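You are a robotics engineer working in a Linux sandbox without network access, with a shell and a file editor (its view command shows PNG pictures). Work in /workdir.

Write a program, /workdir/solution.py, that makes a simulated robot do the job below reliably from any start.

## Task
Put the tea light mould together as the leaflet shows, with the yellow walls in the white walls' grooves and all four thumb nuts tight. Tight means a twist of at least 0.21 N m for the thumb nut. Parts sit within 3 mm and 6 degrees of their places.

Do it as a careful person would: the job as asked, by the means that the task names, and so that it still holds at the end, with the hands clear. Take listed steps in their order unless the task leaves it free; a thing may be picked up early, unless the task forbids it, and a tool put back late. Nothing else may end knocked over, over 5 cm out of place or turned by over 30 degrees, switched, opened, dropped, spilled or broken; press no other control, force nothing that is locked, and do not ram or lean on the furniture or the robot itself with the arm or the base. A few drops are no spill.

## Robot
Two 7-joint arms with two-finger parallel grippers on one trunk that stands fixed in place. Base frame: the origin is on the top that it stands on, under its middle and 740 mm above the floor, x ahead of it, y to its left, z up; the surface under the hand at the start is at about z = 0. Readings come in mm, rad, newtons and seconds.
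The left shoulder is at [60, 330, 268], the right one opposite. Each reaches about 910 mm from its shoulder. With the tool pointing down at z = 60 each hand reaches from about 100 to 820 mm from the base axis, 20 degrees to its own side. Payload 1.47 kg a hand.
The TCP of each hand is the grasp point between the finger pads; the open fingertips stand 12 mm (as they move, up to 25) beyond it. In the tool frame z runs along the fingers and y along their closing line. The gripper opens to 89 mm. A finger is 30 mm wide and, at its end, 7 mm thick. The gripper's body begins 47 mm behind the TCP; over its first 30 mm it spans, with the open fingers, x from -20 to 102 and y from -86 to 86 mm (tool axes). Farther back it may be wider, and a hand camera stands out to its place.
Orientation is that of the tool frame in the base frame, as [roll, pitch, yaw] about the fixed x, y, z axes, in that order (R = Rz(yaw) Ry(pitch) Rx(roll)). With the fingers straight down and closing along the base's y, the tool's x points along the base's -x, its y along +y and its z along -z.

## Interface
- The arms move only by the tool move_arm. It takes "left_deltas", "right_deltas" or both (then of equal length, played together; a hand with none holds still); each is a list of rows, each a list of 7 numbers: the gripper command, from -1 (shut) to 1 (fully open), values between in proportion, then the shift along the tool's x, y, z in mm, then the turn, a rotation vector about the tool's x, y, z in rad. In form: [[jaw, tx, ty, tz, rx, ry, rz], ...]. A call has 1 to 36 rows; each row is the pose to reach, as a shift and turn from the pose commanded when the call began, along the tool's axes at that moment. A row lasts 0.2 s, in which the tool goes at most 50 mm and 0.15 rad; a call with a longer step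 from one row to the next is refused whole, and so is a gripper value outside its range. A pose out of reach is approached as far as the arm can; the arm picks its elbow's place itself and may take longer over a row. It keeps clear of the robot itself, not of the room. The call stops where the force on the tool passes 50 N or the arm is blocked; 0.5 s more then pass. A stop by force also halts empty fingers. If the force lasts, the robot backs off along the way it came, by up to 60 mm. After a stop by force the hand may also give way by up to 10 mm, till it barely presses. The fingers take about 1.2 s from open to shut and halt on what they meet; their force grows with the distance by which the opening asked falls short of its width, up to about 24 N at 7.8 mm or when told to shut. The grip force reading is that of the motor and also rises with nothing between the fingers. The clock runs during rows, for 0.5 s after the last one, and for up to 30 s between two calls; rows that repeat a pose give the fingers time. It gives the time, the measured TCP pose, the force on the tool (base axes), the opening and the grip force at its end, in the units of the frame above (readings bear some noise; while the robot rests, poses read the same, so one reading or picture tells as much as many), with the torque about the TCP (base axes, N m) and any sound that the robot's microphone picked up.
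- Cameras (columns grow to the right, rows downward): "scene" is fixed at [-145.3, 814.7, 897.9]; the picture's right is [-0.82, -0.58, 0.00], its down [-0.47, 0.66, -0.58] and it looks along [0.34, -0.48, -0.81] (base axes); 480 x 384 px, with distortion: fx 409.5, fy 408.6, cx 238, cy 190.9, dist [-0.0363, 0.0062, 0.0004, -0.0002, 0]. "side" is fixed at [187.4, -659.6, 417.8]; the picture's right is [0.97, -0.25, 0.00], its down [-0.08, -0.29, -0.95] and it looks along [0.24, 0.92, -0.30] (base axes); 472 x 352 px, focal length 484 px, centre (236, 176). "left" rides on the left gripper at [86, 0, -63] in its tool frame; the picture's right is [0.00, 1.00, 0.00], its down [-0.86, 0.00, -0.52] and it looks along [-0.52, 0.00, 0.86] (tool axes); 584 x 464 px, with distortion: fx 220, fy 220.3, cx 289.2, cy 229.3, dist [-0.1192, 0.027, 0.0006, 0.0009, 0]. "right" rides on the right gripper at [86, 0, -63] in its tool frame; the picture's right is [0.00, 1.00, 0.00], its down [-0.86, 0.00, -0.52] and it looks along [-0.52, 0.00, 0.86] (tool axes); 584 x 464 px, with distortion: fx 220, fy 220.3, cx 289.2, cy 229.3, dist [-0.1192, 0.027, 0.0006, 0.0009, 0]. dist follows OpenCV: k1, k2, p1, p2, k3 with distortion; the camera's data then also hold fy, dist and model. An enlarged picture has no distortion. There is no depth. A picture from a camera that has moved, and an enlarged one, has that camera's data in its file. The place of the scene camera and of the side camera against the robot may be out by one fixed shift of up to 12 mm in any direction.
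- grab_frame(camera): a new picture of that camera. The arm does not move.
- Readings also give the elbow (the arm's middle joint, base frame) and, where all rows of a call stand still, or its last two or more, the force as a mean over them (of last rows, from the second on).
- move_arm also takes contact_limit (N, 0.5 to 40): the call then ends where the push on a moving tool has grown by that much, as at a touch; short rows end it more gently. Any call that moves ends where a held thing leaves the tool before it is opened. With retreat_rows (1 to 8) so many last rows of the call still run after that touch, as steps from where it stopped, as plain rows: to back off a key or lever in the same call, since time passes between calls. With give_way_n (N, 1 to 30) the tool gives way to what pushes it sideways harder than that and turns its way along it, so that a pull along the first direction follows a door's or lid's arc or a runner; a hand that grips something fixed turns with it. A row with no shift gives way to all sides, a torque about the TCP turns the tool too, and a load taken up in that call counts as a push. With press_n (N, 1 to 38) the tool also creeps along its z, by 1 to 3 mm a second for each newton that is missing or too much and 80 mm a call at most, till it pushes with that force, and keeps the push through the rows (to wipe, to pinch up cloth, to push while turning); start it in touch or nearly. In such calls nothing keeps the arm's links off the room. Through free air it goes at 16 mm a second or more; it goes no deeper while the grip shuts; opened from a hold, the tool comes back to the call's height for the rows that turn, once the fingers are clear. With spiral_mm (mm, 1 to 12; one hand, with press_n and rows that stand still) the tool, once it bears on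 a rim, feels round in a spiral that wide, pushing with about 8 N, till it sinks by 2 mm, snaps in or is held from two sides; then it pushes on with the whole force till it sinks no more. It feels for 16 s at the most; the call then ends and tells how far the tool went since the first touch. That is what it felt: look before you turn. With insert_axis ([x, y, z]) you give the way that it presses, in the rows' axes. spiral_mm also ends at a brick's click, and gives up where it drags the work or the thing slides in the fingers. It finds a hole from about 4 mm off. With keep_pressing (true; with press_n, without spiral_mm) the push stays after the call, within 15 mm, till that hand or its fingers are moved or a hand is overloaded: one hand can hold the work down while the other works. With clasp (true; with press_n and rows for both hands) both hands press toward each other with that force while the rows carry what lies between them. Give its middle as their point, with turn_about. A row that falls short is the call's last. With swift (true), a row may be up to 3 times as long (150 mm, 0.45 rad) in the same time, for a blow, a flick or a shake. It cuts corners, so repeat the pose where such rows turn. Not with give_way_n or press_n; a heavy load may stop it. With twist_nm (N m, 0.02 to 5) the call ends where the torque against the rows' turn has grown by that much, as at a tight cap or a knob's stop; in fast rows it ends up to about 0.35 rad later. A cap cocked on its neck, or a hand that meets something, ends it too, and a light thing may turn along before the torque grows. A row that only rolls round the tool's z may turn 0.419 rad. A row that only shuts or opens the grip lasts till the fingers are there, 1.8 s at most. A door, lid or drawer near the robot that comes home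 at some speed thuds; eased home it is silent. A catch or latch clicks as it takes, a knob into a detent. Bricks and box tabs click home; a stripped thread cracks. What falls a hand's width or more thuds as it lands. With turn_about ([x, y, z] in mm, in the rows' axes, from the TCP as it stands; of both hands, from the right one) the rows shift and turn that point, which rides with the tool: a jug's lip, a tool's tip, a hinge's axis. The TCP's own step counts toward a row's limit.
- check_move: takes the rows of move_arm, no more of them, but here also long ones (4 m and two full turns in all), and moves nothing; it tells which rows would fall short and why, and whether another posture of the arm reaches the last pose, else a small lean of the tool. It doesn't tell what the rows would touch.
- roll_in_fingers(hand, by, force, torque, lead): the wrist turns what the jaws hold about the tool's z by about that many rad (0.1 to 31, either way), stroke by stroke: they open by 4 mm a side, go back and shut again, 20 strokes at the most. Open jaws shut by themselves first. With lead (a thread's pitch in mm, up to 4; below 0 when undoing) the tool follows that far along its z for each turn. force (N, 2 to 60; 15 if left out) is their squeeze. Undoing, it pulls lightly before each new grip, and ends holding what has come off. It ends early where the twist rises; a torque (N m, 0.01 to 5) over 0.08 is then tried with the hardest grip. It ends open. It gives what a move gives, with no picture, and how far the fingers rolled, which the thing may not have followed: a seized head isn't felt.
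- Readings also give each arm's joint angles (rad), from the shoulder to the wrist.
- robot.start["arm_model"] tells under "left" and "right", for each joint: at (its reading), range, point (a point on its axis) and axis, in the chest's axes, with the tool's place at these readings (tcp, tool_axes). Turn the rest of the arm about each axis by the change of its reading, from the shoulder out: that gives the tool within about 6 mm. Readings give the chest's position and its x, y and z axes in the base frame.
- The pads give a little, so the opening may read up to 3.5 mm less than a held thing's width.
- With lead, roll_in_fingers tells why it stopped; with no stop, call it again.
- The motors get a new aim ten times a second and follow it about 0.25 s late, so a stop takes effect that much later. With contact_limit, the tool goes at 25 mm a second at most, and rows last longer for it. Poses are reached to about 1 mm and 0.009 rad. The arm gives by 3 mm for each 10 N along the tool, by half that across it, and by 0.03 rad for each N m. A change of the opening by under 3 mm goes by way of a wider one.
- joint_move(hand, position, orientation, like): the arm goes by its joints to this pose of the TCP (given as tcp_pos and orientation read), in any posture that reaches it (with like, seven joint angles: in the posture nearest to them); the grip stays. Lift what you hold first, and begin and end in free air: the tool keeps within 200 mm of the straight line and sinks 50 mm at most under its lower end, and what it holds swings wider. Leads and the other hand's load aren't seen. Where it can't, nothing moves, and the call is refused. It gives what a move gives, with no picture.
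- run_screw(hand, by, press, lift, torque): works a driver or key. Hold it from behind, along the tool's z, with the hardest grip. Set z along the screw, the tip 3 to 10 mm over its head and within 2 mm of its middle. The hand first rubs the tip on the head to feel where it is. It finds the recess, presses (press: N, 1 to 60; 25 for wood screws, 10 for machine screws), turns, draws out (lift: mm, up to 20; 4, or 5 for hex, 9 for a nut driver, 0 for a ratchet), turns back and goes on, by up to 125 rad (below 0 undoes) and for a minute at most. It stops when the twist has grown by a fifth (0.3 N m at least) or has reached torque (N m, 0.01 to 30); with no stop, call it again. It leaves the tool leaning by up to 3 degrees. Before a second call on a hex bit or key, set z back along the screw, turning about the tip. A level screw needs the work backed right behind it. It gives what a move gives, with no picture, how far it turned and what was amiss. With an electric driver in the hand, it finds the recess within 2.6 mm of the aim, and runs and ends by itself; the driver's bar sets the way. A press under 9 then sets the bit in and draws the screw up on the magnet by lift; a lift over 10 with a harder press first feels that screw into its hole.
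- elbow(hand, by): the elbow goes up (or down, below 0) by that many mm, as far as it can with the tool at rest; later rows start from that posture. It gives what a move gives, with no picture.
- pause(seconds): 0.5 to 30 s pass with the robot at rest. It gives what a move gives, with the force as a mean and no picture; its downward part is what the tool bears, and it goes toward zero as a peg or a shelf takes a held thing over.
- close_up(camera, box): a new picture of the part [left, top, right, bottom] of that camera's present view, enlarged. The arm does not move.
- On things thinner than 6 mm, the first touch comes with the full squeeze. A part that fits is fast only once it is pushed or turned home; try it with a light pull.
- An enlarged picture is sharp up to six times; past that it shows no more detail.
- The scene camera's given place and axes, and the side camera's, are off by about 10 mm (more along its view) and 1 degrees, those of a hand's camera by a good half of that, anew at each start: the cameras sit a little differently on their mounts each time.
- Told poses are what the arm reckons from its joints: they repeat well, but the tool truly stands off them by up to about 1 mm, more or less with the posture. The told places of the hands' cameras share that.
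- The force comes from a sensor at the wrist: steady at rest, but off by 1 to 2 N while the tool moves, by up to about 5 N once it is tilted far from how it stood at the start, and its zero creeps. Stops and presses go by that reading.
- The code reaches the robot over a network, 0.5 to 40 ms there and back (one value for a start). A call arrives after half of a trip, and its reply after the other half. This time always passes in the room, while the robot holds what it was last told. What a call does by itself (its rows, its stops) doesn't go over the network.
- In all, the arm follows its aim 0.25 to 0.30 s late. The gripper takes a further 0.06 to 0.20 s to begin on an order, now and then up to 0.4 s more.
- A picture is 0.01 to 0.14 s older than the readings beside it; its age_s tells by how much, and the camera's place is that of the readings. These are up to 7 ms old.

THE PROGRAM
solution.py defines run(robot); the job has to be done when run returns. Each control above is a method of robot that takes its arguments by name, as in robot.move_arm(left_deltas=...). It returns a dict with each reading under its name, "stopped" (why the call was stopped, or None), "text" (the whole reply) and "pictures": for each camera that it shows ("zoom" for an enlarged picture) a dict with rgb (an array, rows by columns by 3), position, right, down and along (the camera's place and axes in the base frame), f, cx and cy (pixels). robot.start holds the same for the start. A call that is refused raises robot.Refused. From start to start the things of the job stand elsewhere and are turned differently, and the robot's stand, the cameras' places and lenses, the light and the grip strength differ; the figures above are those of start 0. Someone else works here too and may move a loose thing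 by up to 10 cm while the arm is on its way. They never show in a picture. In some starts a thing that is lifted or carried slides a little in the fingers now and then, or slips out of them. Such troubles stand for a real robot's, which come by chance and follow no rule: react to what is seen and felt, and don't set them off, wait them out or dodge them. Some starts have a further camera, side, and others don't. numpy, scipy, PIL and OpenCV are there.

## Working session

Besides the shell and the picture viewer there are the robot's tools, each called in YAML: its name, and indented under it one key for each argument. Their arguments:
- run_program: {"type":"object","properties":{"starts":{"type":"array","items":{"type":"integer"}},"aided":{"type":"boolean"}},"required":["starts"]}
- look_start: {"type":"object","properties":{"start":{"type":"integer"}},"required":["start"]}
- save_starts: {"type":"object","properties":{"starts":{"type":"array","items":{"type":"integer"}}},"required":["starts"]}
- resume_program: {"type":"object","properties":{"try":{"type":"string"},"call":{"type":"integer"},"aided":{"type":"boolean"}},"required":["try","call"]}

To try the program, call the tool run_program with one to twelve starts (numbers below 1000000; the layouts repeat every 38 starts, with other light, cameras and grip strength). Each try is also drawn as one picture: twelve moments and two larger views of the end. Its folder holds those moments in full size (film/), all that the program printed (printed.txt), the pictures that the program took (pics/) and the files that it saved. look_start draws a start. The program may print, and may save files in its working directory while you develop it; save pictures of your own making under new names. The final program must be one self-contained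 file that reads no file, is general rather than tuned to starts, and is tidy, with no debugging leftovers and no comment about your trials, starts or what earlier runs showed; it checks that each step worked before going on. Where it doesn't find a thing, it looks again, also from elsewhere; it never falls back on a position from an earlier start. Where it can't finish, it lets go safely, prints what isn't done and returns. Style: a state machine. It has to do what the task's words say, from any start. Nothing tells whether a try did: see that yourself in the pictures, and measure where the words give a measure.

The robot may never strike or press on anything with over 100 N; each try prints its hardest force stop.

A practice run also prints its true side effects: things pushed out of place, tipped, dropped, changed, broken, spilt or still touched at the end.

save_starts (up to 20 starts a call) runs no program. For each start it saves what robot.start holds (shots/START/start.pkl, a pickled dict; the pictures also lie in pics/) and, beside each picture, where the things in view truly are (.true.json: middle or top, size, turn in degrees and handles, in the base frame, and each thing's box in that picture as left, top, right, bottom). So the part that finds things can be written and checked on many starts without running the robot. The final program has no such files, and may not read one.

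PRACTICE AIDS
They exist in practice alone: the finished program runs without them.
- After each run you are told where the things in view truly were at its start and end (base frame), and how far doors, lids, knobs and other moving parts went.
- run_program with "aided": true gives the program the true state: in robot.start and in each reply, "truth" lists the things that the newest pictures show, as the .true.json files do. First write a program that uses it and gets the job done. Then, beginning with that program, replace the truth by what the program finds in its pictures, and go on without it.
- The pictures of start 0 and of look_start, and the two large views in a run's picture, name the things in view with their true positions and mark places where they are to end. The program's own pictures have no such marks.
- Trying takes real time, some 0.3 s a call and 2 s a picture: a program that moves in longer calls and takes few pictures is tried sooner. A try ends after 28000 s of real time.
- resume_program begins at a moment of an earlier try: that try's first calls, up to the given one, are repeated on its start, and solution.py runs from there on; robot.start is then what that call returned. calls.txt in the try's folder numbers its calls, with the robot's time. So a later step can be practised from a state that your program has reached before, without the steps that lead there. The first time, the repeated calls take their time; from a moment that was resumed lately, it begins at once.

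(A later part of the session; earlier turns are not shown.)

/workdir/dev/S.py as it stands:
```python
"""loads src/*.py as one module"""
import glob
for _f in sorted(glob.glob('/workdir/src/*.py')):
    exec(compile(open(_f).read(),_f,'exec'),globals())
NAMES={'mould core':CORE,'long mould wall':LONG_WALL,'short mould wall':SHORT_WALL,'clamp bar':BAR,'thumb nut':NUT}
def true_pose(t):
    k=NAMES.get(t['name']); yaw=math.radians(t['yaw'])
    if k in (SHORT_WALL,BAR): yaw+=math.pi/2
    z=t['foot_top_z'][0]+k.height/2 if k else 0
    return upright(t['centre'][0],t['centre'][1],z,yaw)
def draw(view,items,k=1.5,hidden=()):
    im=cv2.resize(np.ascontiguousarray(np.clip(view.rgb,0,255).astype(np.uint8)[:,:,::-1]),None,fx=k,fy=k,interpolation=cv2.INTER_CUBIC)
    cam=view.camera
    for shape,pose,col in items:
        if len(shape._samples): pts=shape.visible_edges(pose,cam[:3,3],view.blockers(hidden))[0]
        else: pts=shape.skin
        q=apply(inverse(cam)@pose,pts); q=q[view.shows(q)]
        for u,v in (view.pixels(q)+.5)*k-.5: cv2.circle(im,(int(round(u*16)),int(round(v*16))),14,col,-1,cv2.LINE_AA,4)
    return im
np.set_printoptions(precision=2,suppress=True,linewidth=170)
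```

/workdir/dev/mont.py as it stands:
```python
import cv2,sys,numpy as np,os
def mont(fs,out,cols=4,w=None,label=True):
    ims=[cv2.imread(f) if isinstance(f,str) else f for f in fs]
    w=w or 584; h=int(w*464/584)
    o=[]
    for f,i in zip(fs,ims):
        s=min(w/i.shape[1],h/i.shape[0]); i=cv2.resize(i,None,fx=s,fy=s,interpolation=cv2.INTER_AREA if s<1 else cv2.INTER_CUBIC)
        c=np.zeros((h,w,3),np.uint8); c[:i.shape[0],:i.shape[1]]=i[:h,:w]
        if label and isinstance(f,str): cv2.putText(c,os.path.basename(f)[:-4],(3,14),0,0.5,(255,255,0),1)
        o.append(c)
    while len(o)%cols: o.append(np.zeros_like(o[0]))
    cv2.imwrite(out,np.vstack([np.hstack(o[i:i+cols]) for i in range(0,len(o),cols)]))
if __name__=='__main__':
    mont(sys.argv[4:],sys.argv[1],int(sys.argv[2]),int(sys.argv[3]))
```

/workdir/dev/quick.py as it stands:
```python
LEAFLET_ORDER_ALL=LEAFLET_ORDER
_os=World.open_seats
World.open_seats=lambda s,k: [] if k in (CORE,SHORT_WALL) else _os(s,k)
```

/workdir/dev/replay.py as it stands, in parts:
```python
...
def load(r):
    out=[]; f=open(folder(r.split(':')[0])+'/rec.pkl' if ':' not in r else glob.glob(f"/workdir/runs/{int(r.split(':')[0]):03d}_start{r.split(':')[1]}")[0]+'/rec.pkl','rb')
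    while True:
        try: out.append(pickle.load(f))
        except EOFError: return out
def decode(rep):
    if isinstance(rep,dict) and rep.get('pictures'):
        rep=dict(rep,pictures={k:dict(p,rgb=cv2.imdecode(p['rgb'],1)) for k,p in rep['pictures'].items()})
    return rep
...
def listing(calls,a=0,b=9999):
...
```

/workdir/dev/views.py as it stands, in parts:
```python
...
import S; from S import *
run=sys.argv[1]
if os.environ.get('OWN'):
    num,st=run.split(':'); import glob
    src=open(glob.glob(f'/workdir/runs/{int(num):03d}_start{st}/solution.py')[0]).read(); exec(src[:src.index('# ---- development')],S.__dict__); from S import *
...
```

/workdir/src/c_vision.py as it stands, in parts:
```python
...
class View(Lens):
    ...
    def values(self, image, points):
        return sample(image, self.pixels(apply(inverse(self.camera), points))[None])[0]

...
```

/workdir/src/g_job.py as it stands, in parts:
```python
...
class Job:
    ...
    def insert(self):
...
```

run_program:
  starts: [21]
  aided: true

```text
start 21: the program ran to its end; ended at 356 s after 258 calls; force stops 0; side effects: none; picture: runs/012_start21/film.png
truly, at the start (base frame, mm): mould plate middle [377.0, 97.0, 39.0], turned -98.0 degrees; mould core middle [95.0, -96.0, 10.0], turned 157.0 degrees; long mould wall middle [473.0, 438.0, 20.0], turned -173.0 degrees; short mould wall middle [214.0, 146.0, 20.0], turned -36.0 degrees; clamp bar middle [292.0, -176.0, 16.0], turned -102.0 degrees; mould core middle [387.0, -91.0, 10.0], turned -78.0 degrees; long mould wall middle [274.0, 338.0, 20.0], turned 157.0 degrees; short mould wall middle [132.0, 73.0, 20.0], turned -21.0 degrees; clamp bar middle [276.0, -249.0, 16.0], turned -102.0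 degrees; thumb nut middle [232.0, 77.0, 8.0], turned 120.0 degrees; thumb nut middle [451.0, -285.0, 8.0], turned 56.0 degrees; thumb nut middle [464.0, -115.0, 8.0], turned -63.0 degrees; thumb nut middle [219.0, -34.0, 8.0], turned 2.0 degrees; mould leaflet middle [623.0, 85.0, 133.0], turned -90.0 degrees; clamp bar rest middle [284.0, -213.0, 6.0], turned -102.0 degrees
truly, at the end (base frame, mm): mould plate middle [377.0, 97.0, 39.0], turned -98.0 degrees; mould core middle [95.0, -96.0, 10.0], turned 157.0 degrees; long mould wall middle [415.0, 92.0, 40.0], turned 82.0 degrees; short mould wall middle [214.0, 146.0, 20.0], turned -36.0 degrees; clamp bar middle [364.0, 5.0, 64.0], turned -98.0 degrees; mould core middle [387.0, -91.0, 10.0], turned -78.0 degrees; long mould wall middle [340.0, 102.0, 40.0], turned -98.0 degrees; short mould wall middle [132.0, 73.0, 20.0], turned -21.0 degrees; clamp bar middle [391.0, 189.0, 64.0], turned -98.0 degrees; thumb nut middle [296.0, -181.0, 8.0], turned -23.0 degrees; thumb nut middle [451.0, -285.0, 8.0], turned 56.0 degrees; thumb nut middle [503.0, -31.0, 13.0], turned 38.0 degrees; thumb nut middle [348.0, 183.0, 77.0], turned -113.0 degrees; resin clock face middle [336.0, -450.0, 46.0], turned -65.0 degrees
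long wall left 0.0 seen [ 0.6 -0.4  0.2] 0.99
long wall left 0.4 seen [ 0.2 -0.8 -0.1] 0.99
clamp bar left 0.3 seen [ 0.7 -0.4  0.2] 0.98
clamp bar left -0.1 seen [ 0.5 -0.4 -0.9] 1.0
thumb nut left 2.8 roll 1.3 the grip shut on nothing seen [ 2.8 -0.7 -1.8] 0.27
thumb nut left 3.1 roll 0.5 the grip shut on nothing seen [ 0.9 -1.  -0.8] 0.14
thumb nut left -1.8 roll 9.1 the grip shut on nothing seen [-1.6  0.6  0.4] 0.2
Setback in choose: no thumb nut in sight
Setback in survey: the plate was not found
Setback in survey: the plate was not found
Setback in survey: the plate was not found
```

```bash
cd /workdir && python3 - <<'E'
import sys; sys.path.insert(0,'/workdir/dev')
import replay
c=replay.load('12:21')
for i,(n,kw,rep) in enumerate(c):
    if n=='roll_in_fingers':
        replay.listing(c,i-2,i)
        t=rep['text'].split('\n'); print('   ',[l for l in t if not l.startswith(('left_','right_','chest','t:'))], c[i-1][2]['left_orientation'],rep['left_orientation'],[k for k in rep if not k.startswith(('left','right'))])
        print('   ',[ (t['centre'],t['tilt'],t['foot_top_z']) for t in c[i+4][2].get('truth',[]) if t['name']=='thumb nut'])
E
OWN=1 python3 dev/views.py 12:21 138 200 4 480 | tail -1
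```

```text
151 move_ l 1  t187 [329.4, 8.5, 114.8] w 28.0 F [0.4, 0.3, 0.4] T [-0.03, 0.06, 0.0] 
152 move_ l 10 {'contact_limit': 6} t189 [328.2, 8.1, 105.1] w 28.0 F [-0.2, -0.1, 0.9] T [-0.01, 0.01, 0.01] stopped in row 8 (left hand): the force on the tool changed by as much as was asked; the commanded pose now lies on the row's line, as far along as the tool got
153 roll_ l  {'by': 31, 'torque': 0.3, 'lead': 1.0} t209 [328.2, 7.6, 103.4] w 0.0 F [-0.2, 0.2, 0.6] T [-0.03, -0.03, 0.01] the grip shut on nothing
    ['fingers rolled: 2.443', 'strokes: 2', 'stopped: the grip shut on nothing'] [-3.136, -0.127, -0.936] [3.056, -0.103, -0.23] ['stopped', 'text', 't', 'chest position', 'chest axes', 'fingers rolled', 'strokes', 'truth', 'pictures']
    [([296.0, -181.0, 8.0], 0, [0.0, 15.0]), ([451.0, -285.0, 8.0], 0, [0.0, 15.0]), ([464.0, -115.0, 8.0], 0, [0.0, 15.0]), ([219.0, -34.0, 8.0], 0, [0.0, 15.0])]
176 move_ l 1  t232 [405.3, -0.4, 115.1] w 26.0 F [-0.3, 0.1, 0.1] T [-0.02, -0.03, 0.01] 
177 move_ l 11 {'contact_limit': 6} t234 [405.4, -1.0, 105.0] w 26.0 F [0.0, 0.3, 1.0] T [-0.04, 0.03, 0.01] stopped in row 9 (left hand): the force on the tool changed by as much as was asked; the commanded pose now lies on the row's line, as far along as the tool got
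178 roll_ l  {'by': 31, 'torque': 0.3, 'lead': 1.0} t256 [405.7, 0.1, 102.4] w 0.0 F [-0.3, 0.1, 0.5] T [-0.02, -0.03, 0.01] the grip shut on nothing
    ['fingers rolled: 3.491', 'strokes: 2', 'stopped: the grip shut on nothing'] [-3.142, -0.1, -0.668] [-3.11, -0.086, -1.026] ['stopped', 'text', 't', 'chest position', 'chest axes', 'fingers rolled', 'strokes', 'truth', 'pictures']
    [([296.0, -181.0, 8.0], 0, [0.0, 15.0]), ([451.0, -285.0, 8.0], 0, [0.0, 15.0]), ([503.0, -31.0, 13.0], 90, [-5.0, 31.0]), ([219.0, -34.0, 8.0], 0, [0.0, 15.0])]
201 move_ l 1  t278 [357.8, 192.1, 116.5] w 26.8 F [0.0, 0.5, 0.5] T [-0.07, 0.01, 0.0] 
202 move_ l 11 {'contact_limit': 6} t281 [358.5, 191.1, 101.5] w 26.0 F [0.4, 0.0, 1.0] T [-0.03, -0.01, 0.01] stopped in row 11 (left hand): the force on the tool changed by as much as was asked; the commanded pose now lies on the row's line, as far along as the tool got
203 roll_ l  {'by': 31, 'torque': 0.3, 'lead': 1.0} t310 [359.5, 184.0, 111.7] w 12.0 F [-0.2, -0.4, 1.3] T [-0.02, -0.02, 0.01] the grip shut on nothing
    ['fingers rolled: 3.491', 'strokes: 2', 'stopped: the grip shut on nothing'] [-3.14, -0.117, -0.407] [3.018, -0.04, 0.813] ['stopped', 'text', 't', 'chest position', 'chest axes', 'fingers rolled', 'strokes', 'truth', 'pictures']
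    [([296.0, -181.0, 8.0], 0, [0.0, 15.0]), ([451.0, -285.0, 8.0], 0, [0.0, 15.0]), ([503.0, -31.0, 13.0], 90, [-5.0, 31.0]), ([348.0, 183.0, 77.0], 19, [65.0, 90.0])]Traceback (most recent call last):
  File "/workdir/dev/views.py", line 9, in <module>
    calls=replay.load(run); a,b=int(sys.argv[2]),int(sys.argv[3])
  File "/workdir/dev/replay.py", line 6, in load
    out=[]; f=open(folder(r.split(':')[0])+'/rec.pkl' if ':' not in r else glob.glob(f"/workdir/runs/{int(r.split(':')[0]):03d}_start{r.split(':')[1]}")[0]+'/rec.pkl','rb')
                                                         ^^^^^^^^^^^^
TypeError: argument of type 'function' is not iterable
```

View /workdir/runs/012_start21/film.png

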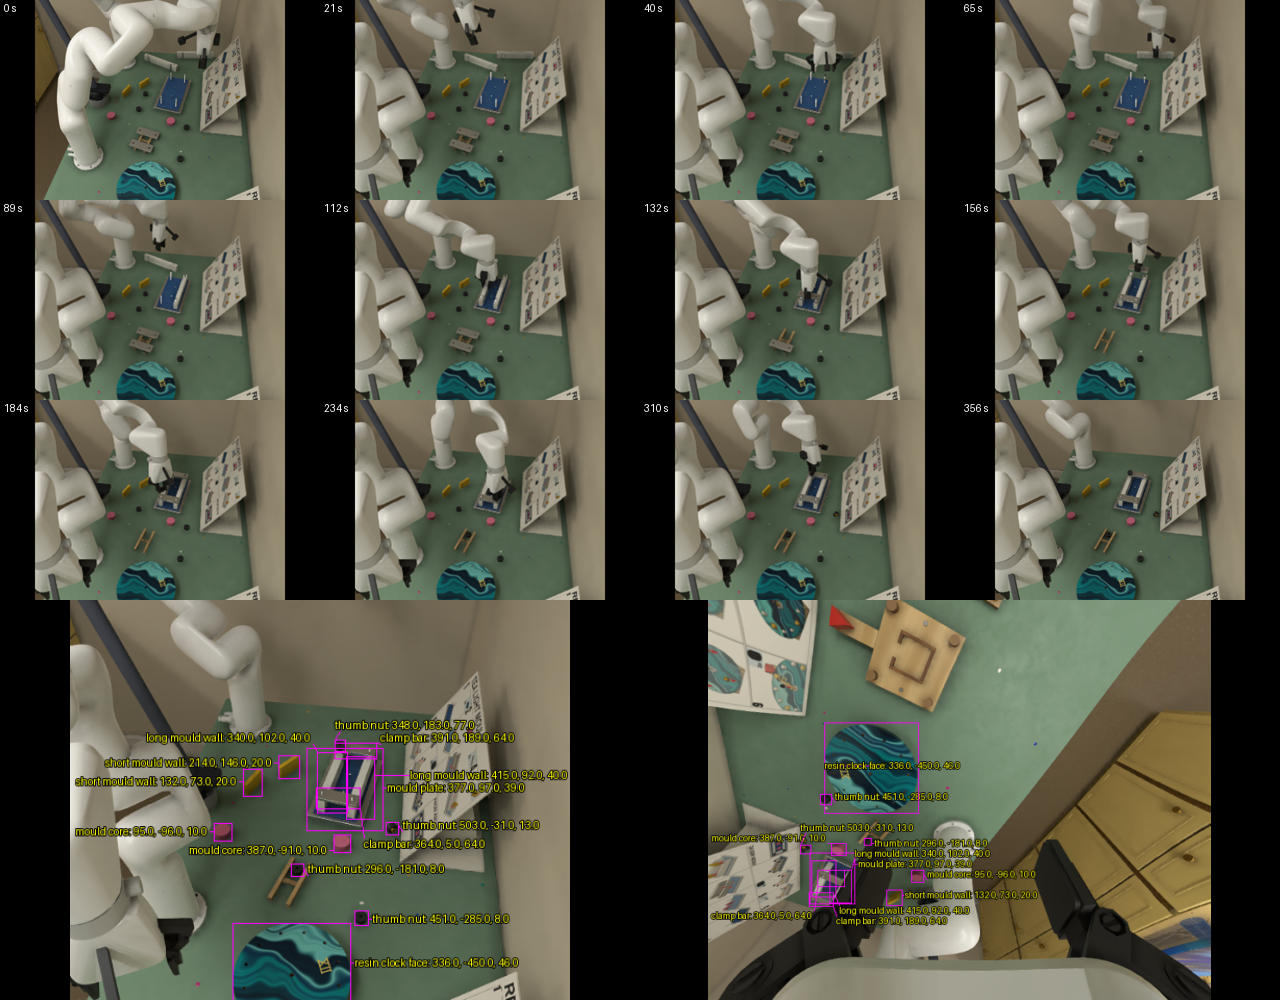

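```bash
cd /workdir && sed -i 's/^run=sys.argv\[1\]/RUN=sys.argv[1]/; s/num,st=run.split/num,st=RUN.split/; s/calls=replay.load(run)/calls=replay.load(RUN)/' dev/views.py && sed -i "s|^calls=replay.load(RUN)|if os.environ.get('HOOK'): exec(open(os.environ['HOOK']).read(),S.__dict__)\ncalls=replay.load(RUN)|" dev/views.py && HOOK=dev/quick.py FITS=1 python3 dev/views.py 12:21 136 176 4 480 | grep -E " (3|14) " | cut -c1-110; python3 - <<'E'
import sys; sys.path.insert(0,'/workdir/dev')
import replay,cv2,numpy as np
from mont import mont
c=replay.load('12:21'); ims=[]
for i in range(136,202):
    n,kw,rep=c[i]
    if n in('close_up','grab_frame') and len(ims)<12:
        p=list(replay.decode(rep)['pictures'].values())[0]; d=np.array([-86,0,63+25+0]); 
        x=0; z=d@[-.52,0,.86]; y=d@[-.86,0,-.52]; u=p['cx']; v=p['cy']+p['f']*y/z; r=p['f']*.24
        M=np.array([[240/r,0,240-u*240/r],[0,240/r,190-v*240/r]])
        im=cv2.warpAffine(p['rgb'][:,:,::-1],M,(480,380),flags=cv2.INTER_CUBIC); im=(255*(im/255)**.6).astype(np.uint8); cv2.putText(im,str(i),(5,25),0,.8,(255,255,0),2); ims.append(im)
mont([ims[k] for k in (1,2,3,6,7,8)],'tmp/a.png',3,480)
E
```

```text
140 NUT 3 sup 0.73 score 0.59 n 62 [ 0.15 -0.23  0.11] [ 0.04  0.08 -1.04] 
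146 NUT 3 sup 0.70 score 0.59 n 40 [-0.07 -0.13 -0.06] [-0.46 -0.11 -0.  ] 
146 NUT 14 sup 1.00 score 0.68 n 42 [-7.58  0.03  5.66] [  -3.47 -130.99   -0.23] 
150 NUT 3 sup 1.00 score 0.69 n 42 [ 0.02 -0.04  0.1 ] [-0.28  0.22 -0.35] 
150 NUT 14 sup 1.00 score 0.73 n 42 [-0.61 -0.04  0.88] [-3.31 21.31 -0.4 ] 
165 NUT 3 sup 0.74 score 0.63 n 62 [-0.01  0.03  0.04] [ 0.03 -0.01  1.78] 
171 NUT 3 sup 0.72 score 0.65 n 36 [ 0.05 -0.06 -0.08] [-0.1  -0.31 -0.  ] 
171 NUT 14 sup 1.00 score 0.75 n 38 [-8.36  0.08  6.78] [  2.25 -97.91   0.11] 
175 NUT 3 sup 1.00 score 0.66 n 38 [ 0.06  0.04 -0.02] [ 0.01 -0.11  0.  ] 
175 NUT 14 sup 1.00 score 0.67 n 38 [ 0.18  0.04 -0.17] [ 0.02 -7.1   0.  ] 
```

View /workdir/tmp/a.png

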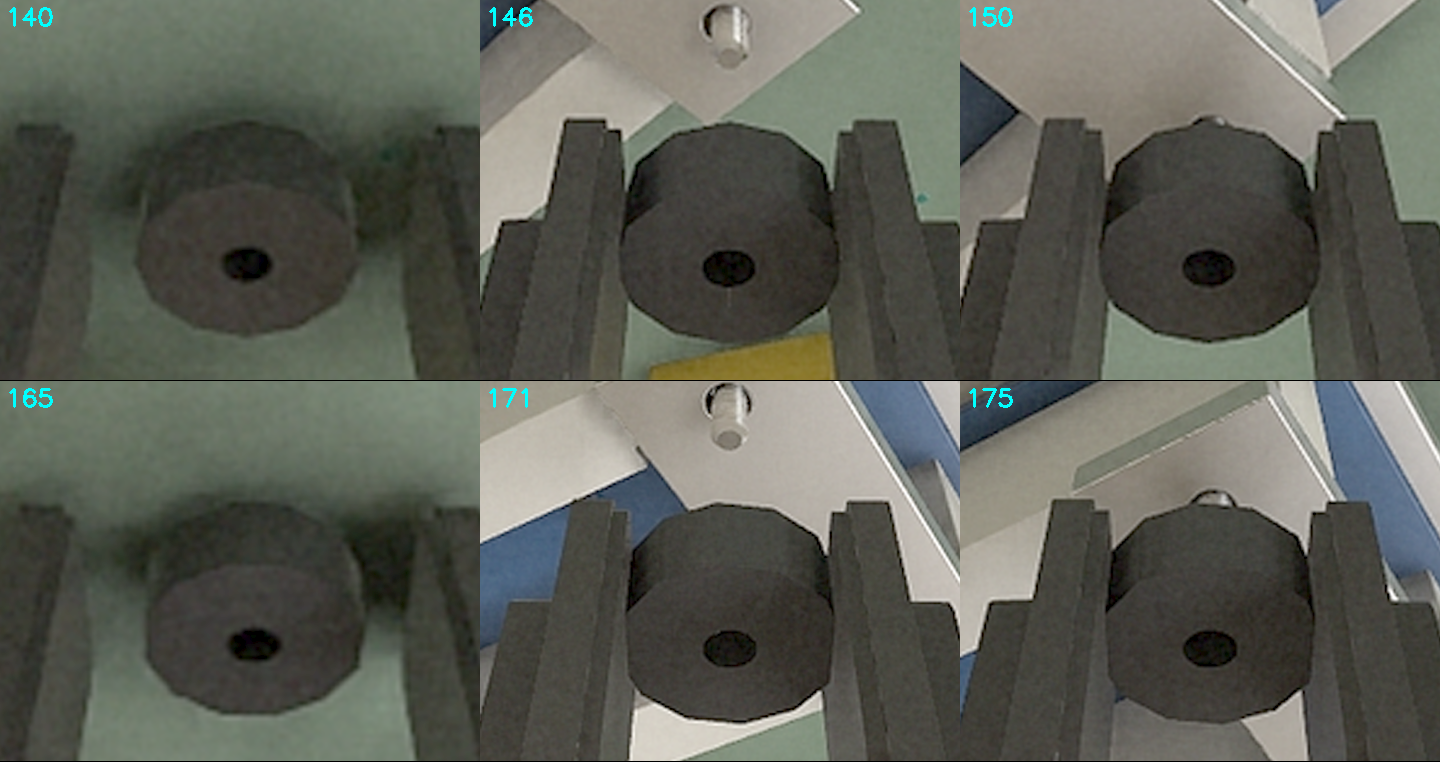

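```bash
cd /workdir && ls && wc -l src/*.py && cat src/0_head.py src/a_geometry.py src/b_parts.py
```

```text
dev
pics
runs
shots
solution.py
src
start0
tmp
   20 src/0_head.py
  199 src/a_geometry.py
  122 src/b_parts.py
  329 src/c_vision.py
  154 src/d_world.py
  177 src/e_hand.py
  186 src/f_plan.py
  321 src/g_job.py
 1508 total
"""Puts the tea light mould together: cores, long walls, short walls, clamp bars, thumb nuts.

The hand cameras find everything by fitting models of the parts to edges in the pictures.  A state
machine takes one part at a time from the table to its seat and checks each step by sight and feel.
Lengths are in millimetres, angles in radians.
"""

import functools
import itertools
import math

import cv2
import numpy as np
from scipy.spatial import ConvexHull
from scipy.spatial.transform import Rotation

# What a surface looks like.  HOLE marks the rim of a hole, which is darker inside.
BLUE, PINK, YELLOW, PALE, DARK, METAL, NOT_TABLE, HOLE = range(8)


# ----------------------------------------------------------------------------
# Rigid transforms (4 x 4 matrices, millimetres)
# ----------------------------------------------------------------------------

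def frame(rotation=None, origin=(0, 0, 0)):
    pose = np.eye(4)
    if rotation is not None:
        pose[:3, :3] = rotation
    pose[:3, 3] = origin
    return pose


def shift(x=0.0, y=0.0, z=0.0):
    return frame(None, (x, y, z))


def upright(x, y, z, yaw=0.0):
    c, s = math.cos(yaw), math.sin(yaw)
    return frame([[c, -s, 0], [s, c, 0], [0, 0, 1]], (x, y, z))


def nudge(step):
    """The transform of a shift (step[:3]) and a rotation vector (step[3:6])."""
    return frame(cv2.Rodrigues(np.asarray(step[3:6], float))[0], step[:3])


def inverse(pose):
    return frame(pose[:3, :3].T, -pose[:3, :3].T @ pose[:3, 3])


def apply(pose, points):
    return np.asarray(points, float) @ pose[:3, :3].T + pose[:3, 3]


def turn_of(pose):
    return Rotation.from_matrix(pose[:3, :3]).as_rotvec()


def yaw_of(pose):
    return math.atan2(pose[1, 0], pose[0, 0])


def wrap(angle, period=2 * math.pi):
    return (angle + period / 2) % period - period / 2


def unit(vectors):
    return vectors / np.maximum(np.linalg.norm(vectors, axis=-1, keepdims=True), 1e-12)


def gap(a, b):
    """Horizontal distance between two poses."""
    return float(np.linalg.norm(a[:2, 3] - b[:2, 3]))


# ----------------------------------------------------------------------------
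# Shapes: convex solids that hide things, and the edges that a camera can see
# ----------------------------------------------------------------------------

UP = np.array([0.0, 0.0, 1.0])


def rectangle(length, width):
    return np.array([[1, -1], [1, 1], [-1, 1], [-1, -1]]) * (length / 2, width / 2)


def polygon(radius, sides, centre=(0, 0), phase=0.0):
    angles = phase + np.arange(sides) * 2 * math.pi / sides
    return np.c_[np.cos(angles), np.sin(angles)] * radius + centre


class Shape:
    """Edge samples carry the normals of the two faces that meet there and the tint of the solid."""

    def __init__(self):
        self.solids = []
        self.corners = np.zeros((0, 3))
        self._samples = []
        self._hulls = []

    def edge(self, a, b, face1, face2, tint, step, bevel=0.0, outline_only=False):
        a, b = np.asarray(a, float), np.asarray(b, float)
        count = max(1, int(round(np.linalg.norm(b - a) / step)))
        for part in (np.arange(count) + 0.5) / count:
            self._samples.append([*(a + (b - a) * part), *unit(b - a), *face1, *face2,
                                  tint, bevel, outline_only])

    def solid(self, points):
        points = np.asarray(points, float)
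        self._hulls.append(ConvexHull(points))
        self.solids.append(np.unique(self._hulls[-1].equations.round(5), axis=0))
        self.corners = np.vstack([self.corners, points])
        return self

    def post(self, centre, radius, low, high):
        return self.solid([[*p, z] for p in polygon(radius * 1.03, 12, centre) for z in (low, high)])

    def block(self, x, y, z):
        return self.solid(list(itertools.product(x, y, z)))

    def prism(self, outline, low, high, tint, step=4.0, bevel=0.0, smooth=False):
        """An upright prism; with a bevel, the outline and heights are those of its inner core."""
        outline = np.asarray(outline, float)
        ahead = np.roll(outline, -1, axis=0)
        along = unit(ahead - outline)
        sides = np.c_[along[:, 1], -along[:, 0], np.zeros(len(outline))]
        for i, (a, b) in enumerate(zip(outline, ahead)):
            self.edge([*a, high], [*b, high], UP, sides[i], tint, step, bevel)
            self.edge([*a, low], [*b, low], -UP, sides[i], tint, step, bevel)
            if np.cross(sides[i - 1], sides[i])[2] > 0:
                self.edge([*a, low], [*a, high], sides[i - 1], sides[i], tint, step, bevel, smooth)
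        outer = outline + bevel * (sides + np.roll(sides, 1, axis=0))[:, :2]
        return self.solid([[*p, z] for p in outer for z in (low - bevel, high + bevel)])

    def hole(self, centre, radius, height, facing=1):
        for way in polygon(1.0, 16):
            point, along = np.r_[centre + radius * way, height], np.array([-way[1], way[0], 0])
            self.edge(point - 0.01 * along, point + 0.01 * along, facing * UP, np.r_[-way, 0], HOLE, 1.0)
        return self

    def samples(self):
        return np.array(self._samples, float)

    def skin(self):
        """Points along the edges of the solids, for measuring clearances."""
        points = [self.corners]
        for hull in self._hulls:
            for face, beside in enumerate(hull.neighbors):
                for k, other in enumerate(beside):
                    if other > face and hull.equations[face, :3] @ hull.equations[other, :3] < 0.999:
                        a, b = hull.points[np.delete(hull.simplices[face], k)]
                        points.append(np.linspace(a, b, 2 + int(np.linalg.norm(b - a) / 7))[1:-1])
        return np.vstack(points)

    def ball(self):
        middle = (self.corners.min(axis=0) + self.corners.max(axis=0)) / 2
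        return middle, np.linalg.norm(self.corners - middle, axis=1).max()

    def hides(self, pose, eye, points, margin=0.0):
        """Which of the points lie behind (or in) this shape as seen from the eye."""
        back = inverse(pose)
        start, rays = apply(back, eye), apply(back, points) - apply(back, eye)
        hidden = np.zeros(len(rays), bool)
        for planes in self.solids:
            room = margin - planes[:, 3] - planes[:, :3] @ start
            rate = rays @ planes[:, :3].T
            with np.errstate(divide="ignore", invalid="ignore"):
                crossing = room / rate
            enter = np.where(rate < 0, crossing, 0.0).max(axis=1)
            leave = np.where(rate >= 0, crossing, 1.0).min(axis=1)
            hidden |= np.maximum(enter, 0.0) < np.minimum(leave, 1.0)
        return hidden

    def depth(self, pose, points):
        """Roughly how far each point is outside the shape (negative inside)."""
        local = apply(inverse(pose), points)
        return np.min([(local @ p[:, :3].T + p[:, 3]).max(axis=1) for p in self.solids], axis=0)

    def visible_edges(self, pose, eye, others=()):
        """Edge points, tangents and outward normals (own frame), tints, and which are outlines."""
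        table = self.samples
        own_eye = apply(inverse(pose), eye)
        sight = unit(own_eye - table[:, 0:3])
        front1 = np.sum(sight * table[:, 6:9], axis=1)
        front2 = np.sum(sight * table[:, 9:12], axis=1)
        outline = (front1 > 0) != (front2 > 0)
        crease = (front1 > 0.08) & (front2 > 0.08) & (table[:, 14] == 0)
        rim = table[:, 12] == HOLE
        keep = np.where(rim, front1 > 0.2, outline | crease)
        table, sight, outline, rim = table[keep], sight[keep], outline[keep], rim[keep]
        middle = unit(table[:, 6:9] + table[:, 9:12])
        across = unit(np.cross(table[:, 3:6], sight))
        across *= np.where(np.sum(across * middle, axis=1) < 0, -1.0, 1.0)[:, None]
        outward = np.where(rim[:, None], table[:, 9:12], np.where(outline[:, None], across, middle))
        points = table[:, 0:3] + outward * table[:, 13:14]
        clear = np.where(rim[:, None], table[:, 6:9], outward) * (0.3 + 0.5 * table[:, 13:14])
        seen = ~self.hides(np.eye(4), own_eye, points + clear)
        for shape, place, margin in others:
            seen &= ~shape.hides(place, eye, apply(pose, points), margin)
        tints = table[:, 12].astype(int)
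        return points[seen], table[seen, 3:6], outward[seen], tints[seen], (outline | rim)[seen]


def separation(shape, pose, other, place, enough):
    """A lower bound on the distance between two shapes, worked out only up to `enough`."""
    nearest = enough
    for (one, at), (two, to) in itertools.permutations([(shape, pose), (other, place)]):
        middle, radius = two.ball
        if np.linalg.norm(apply(to, middle) - apply(at, one.ball[0])) > radius + one.ball[1] + enough:
            break
        points = apply(inverse(to) @ at, one.skin)
        inside = (points > two.corners.min(axis=0) - enough) & (points < two.corners.max(axis=0) + enough)
        points = points[inside.all(axis=1)]
        if len(points):
            nearest = min(nearest, two.depth(np.eye(4), points).min())
    return nearest


# ----------------------------------------------------------------------------
# The kit, the other things on the table, and the gripper
# ----------------------------------------------------------------------------

PLATE_TOP, MAT_TOP, PIN_TOP, STUD_TOP = 14.0, 20.0, 27.0, 77.0
STUD_X, STUD_Y, PIN_X, GROOVE_X = 92.0, 38.0, 34.0, 77.0
WALL_TOP = MAT_TOP + 40.0
BAR_TOP = WALL_TOP + 8.0
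STUDS = [(i * STUD_X, j * STUD_Y) for i, j in ((1, 1), (-1, -1), (1, -1), (-1, 1))]
REST_TOP = 12.0


def plate_shape():
    shape = Shape().prism(rectangle(248.4, 138.4), 0.8, PLATE_TOP - 0.8, METAL, 6.0, bevel=0.8)
    shape.prism(rectangle(231.0, 111.0), PLATE_TOP + 0.5, MAT_TOP - 0.5, BLUE, 4.0, bevel=0.5)
    for stud in STUDS:
        shape.prism(polygon(2.85, 20, stud), MAT_TOP, STUD_TOP - 0.7, METAL, 5.0, smooth=True)
    for side in (1, -1):
        shape.post((side * PIN_X, 0), 3.0, MAT_TOP, PIN_TOP)
    return shape


def long_wall_shape():
    """The grooves are on the +y side."""
    outline = [(110, -10), (110, 10)]
    for x in (GROOVE_X, -GROOVE_X):
        outline += [(x + 6.8, 10), (x + 6.8, 5.2), (x - 6.8, 5.2), (x - 6.8, 10)]
    shape = Shape().prism(outline + [(-110, 10), (-110, -10)], -20, 20, PALE, 4.0)
    for x, side in itertools.product((STUD_X, -STUD_X), (1, -1)):
        shape.hole((x, 0), 3.7, 20 * side, side)
    return shape


def bar_shape():
    shape = Shape().prism(rectangle(104, 36), -4, 4, METAL, 3.0)
    for x, side in itertools.product((STUD_Y, -STUD_Y), (1, -1)):
        shape.hole((x, 0), 3.7, 4 * side, side)
    return shape


def nut_shape():
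    shape = Shape().prism(polygon(13.75, 36), -7.5, 7.5, DARK, 3.0, smooth=True)
    return shape.hole((0, 0), 3.1, 7.5).hole((0, 0), 3.1, -7.5, -1)


def leaflet_shape():
    """A board that leans away along +x from its foot at x = 0."""
    shape, top = Shape(), np.array([160.0, 0, 265])
    front = unit(np.array([-265.0, 0, 160]))
    shape.edge((0, -210, 0), (0, 210, 0), front, -UP, PALE, 10.0)
    for side in (1, -1):
        shape.edge((0, 210 * side, 0), top + (0, 210 * side, 0), front, (0, side, 0), PALE, 10.0)
    return shape.solid([(x, y, z) for x, z in ((0, 0), (160, 265), (193, 0)) for y in (210, -210)])


class Kind:
    """A kind of part.  Its frame is at its middle, z up, and the fingers close along its y."""

    def __init__(self, name, shape, size, tint, seats, entry, tip_height, symmetry):
        self.name, self.shape, self.tint, self.seats = name, shape, tint, seats
        self.length, self.width, self.height = size
        self.entry = entry              # height at which its underside first meets the mould
        self.tip_height = tip_height    # of the fingertips over its underside
        self.symmetry = symmetry        # turns about z that leave it the same; None if round

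    @property
    def outline(self):
        if self.symmetry is None:
            return polygon(self.width / 2, 16)
        return rectangle(self.length, self.width)


PLATE = plate_shape()
CORE = Kind("mould core", Shape().prism(polygon(19.5, 40), -9, 9, PINK, 3.0, bevel=0.5, smooth=True),
            (40, 40, 19), PINK, [upright(s * PIN_X, 0, MAT_TOP + 9.5) for s in (1, -1)],
            PIN_TOP, 3.5, None)
LONG_WALL = Kind("long wall", long_wall_shape(), (220, 20, 40), PALE,
                 [upright(0, -STUD_Y, MAT_TOP + 20), upright(0, STUD_Y, MAT_TOP + 20, math.pi)],
                 STUD_TOP, 21.0, (0,))
SHORT_WALL = Kind("short wall", Shape().prism(rectangle(62.6, 9.6), -18.8, 18.8, YELLOW, 2.5, bevel=1.2),
                  (65, 12, 40), YELLOW, [upright(s * GROOVE_X, 0, MAT_TOP + 20, math.pi / 2) for s in (1, -1)],
                  WALL_TOP, 21.0, (0, math.pi))
BAR = Kind("clamp bar", bar_shape(), (104, 36, 8), METAL,
           [upright(s * STUD_X, 0, WALL_TOP + 4, math.pi / 2) for s in (1, -1)], STUD_TOP, 1.5, (0, math.pi))
NUT = Kind("thumb nut", nut_shape(), (27.5, 27.5, 15), DARK, [upright(x, y, BAR_TOP + 7.5) for x, y in STUDS],
           STUD_TOP, 3.0, None)
LEAFLET_ORDER = (CORE, LONG_WALL, SHORT_WALL, BAR, NUT)

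LEAFLET = leaflet_shape()
CLOCK = Shape().prism(polygon(110, 48), 40, 52, NOT_TABLE, 15.0, smooth=True).post((0, 0), 71, 0, 40)
BAR_REST = Shape().block((-27, 27), (-60, 60), (0, REST_TOP))
ARM_BASE = (Shape().post((0, 0), 65, 0, 12).post((0, 0), 49, 0, 160).post((0, 0), 85, 160, 340)
            .block((-110, 0), (-35, 35), (0, 60)))
TRUNK = (Shape().post((0, 0), 52, 0, 75).block((-115, 68), (-30, 30), (70, 105))
         .solid([(x + dx, y, z) for x, z in ((0, 100), (-110, 760)) for dx in (-25, 25) for y in (-25, 25)]))

FULL_OPENING = 89.0
WRIST_BACK, WRIST_OFFSET = 247.0, 76.0


def fingertip(opening):
    """How far the fingertips stand beyond the TCP; they swing out on links as they close."""
    return math.sqrt(54.7 ** 2 - (opening / 2 - 9) ** 2) - 29.7


@functools.lru_cache(maxsize=None)
def gripper(opening, with_camera=True):
    shape, half, tip = Shape(), opening / 2, fingertip(opening)
    for s in (1, -1):
        shape.block((-16, 16), (s * half, s * (half + 7.5)), (tip - 39, tip))
        shape.block((-9.5, 9.5), (s * half, s * (half + 14)), (tip - 40, tip - 9))
        shape.block((-14, 14), (s * min(half, 25), s * (half + 18)), (-47, tip - 36))
        links = ((half + 5, tip - 40), (half + 18, tip - 40), (min(half + 49, 88), tip - 58),
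                 (min(half + 49, 88), tip - 76), (45, -85))
        shape.solid([(x, s * y, z) for x in (-8, 8) for y, z in links])
    shape.solid([(s * x, y, z) for s in (1, -1) for x, z in ((24, -43), (34, -140)) for y in (-50, 50)])
    if with_camera:
        shape.block((-52, -25), (-18, 18), (-108, -68)).block((60, 106), (-24, 24), (-95, -52))
        shape.post((0, 0), 50, -300, -140)
    return shape
```

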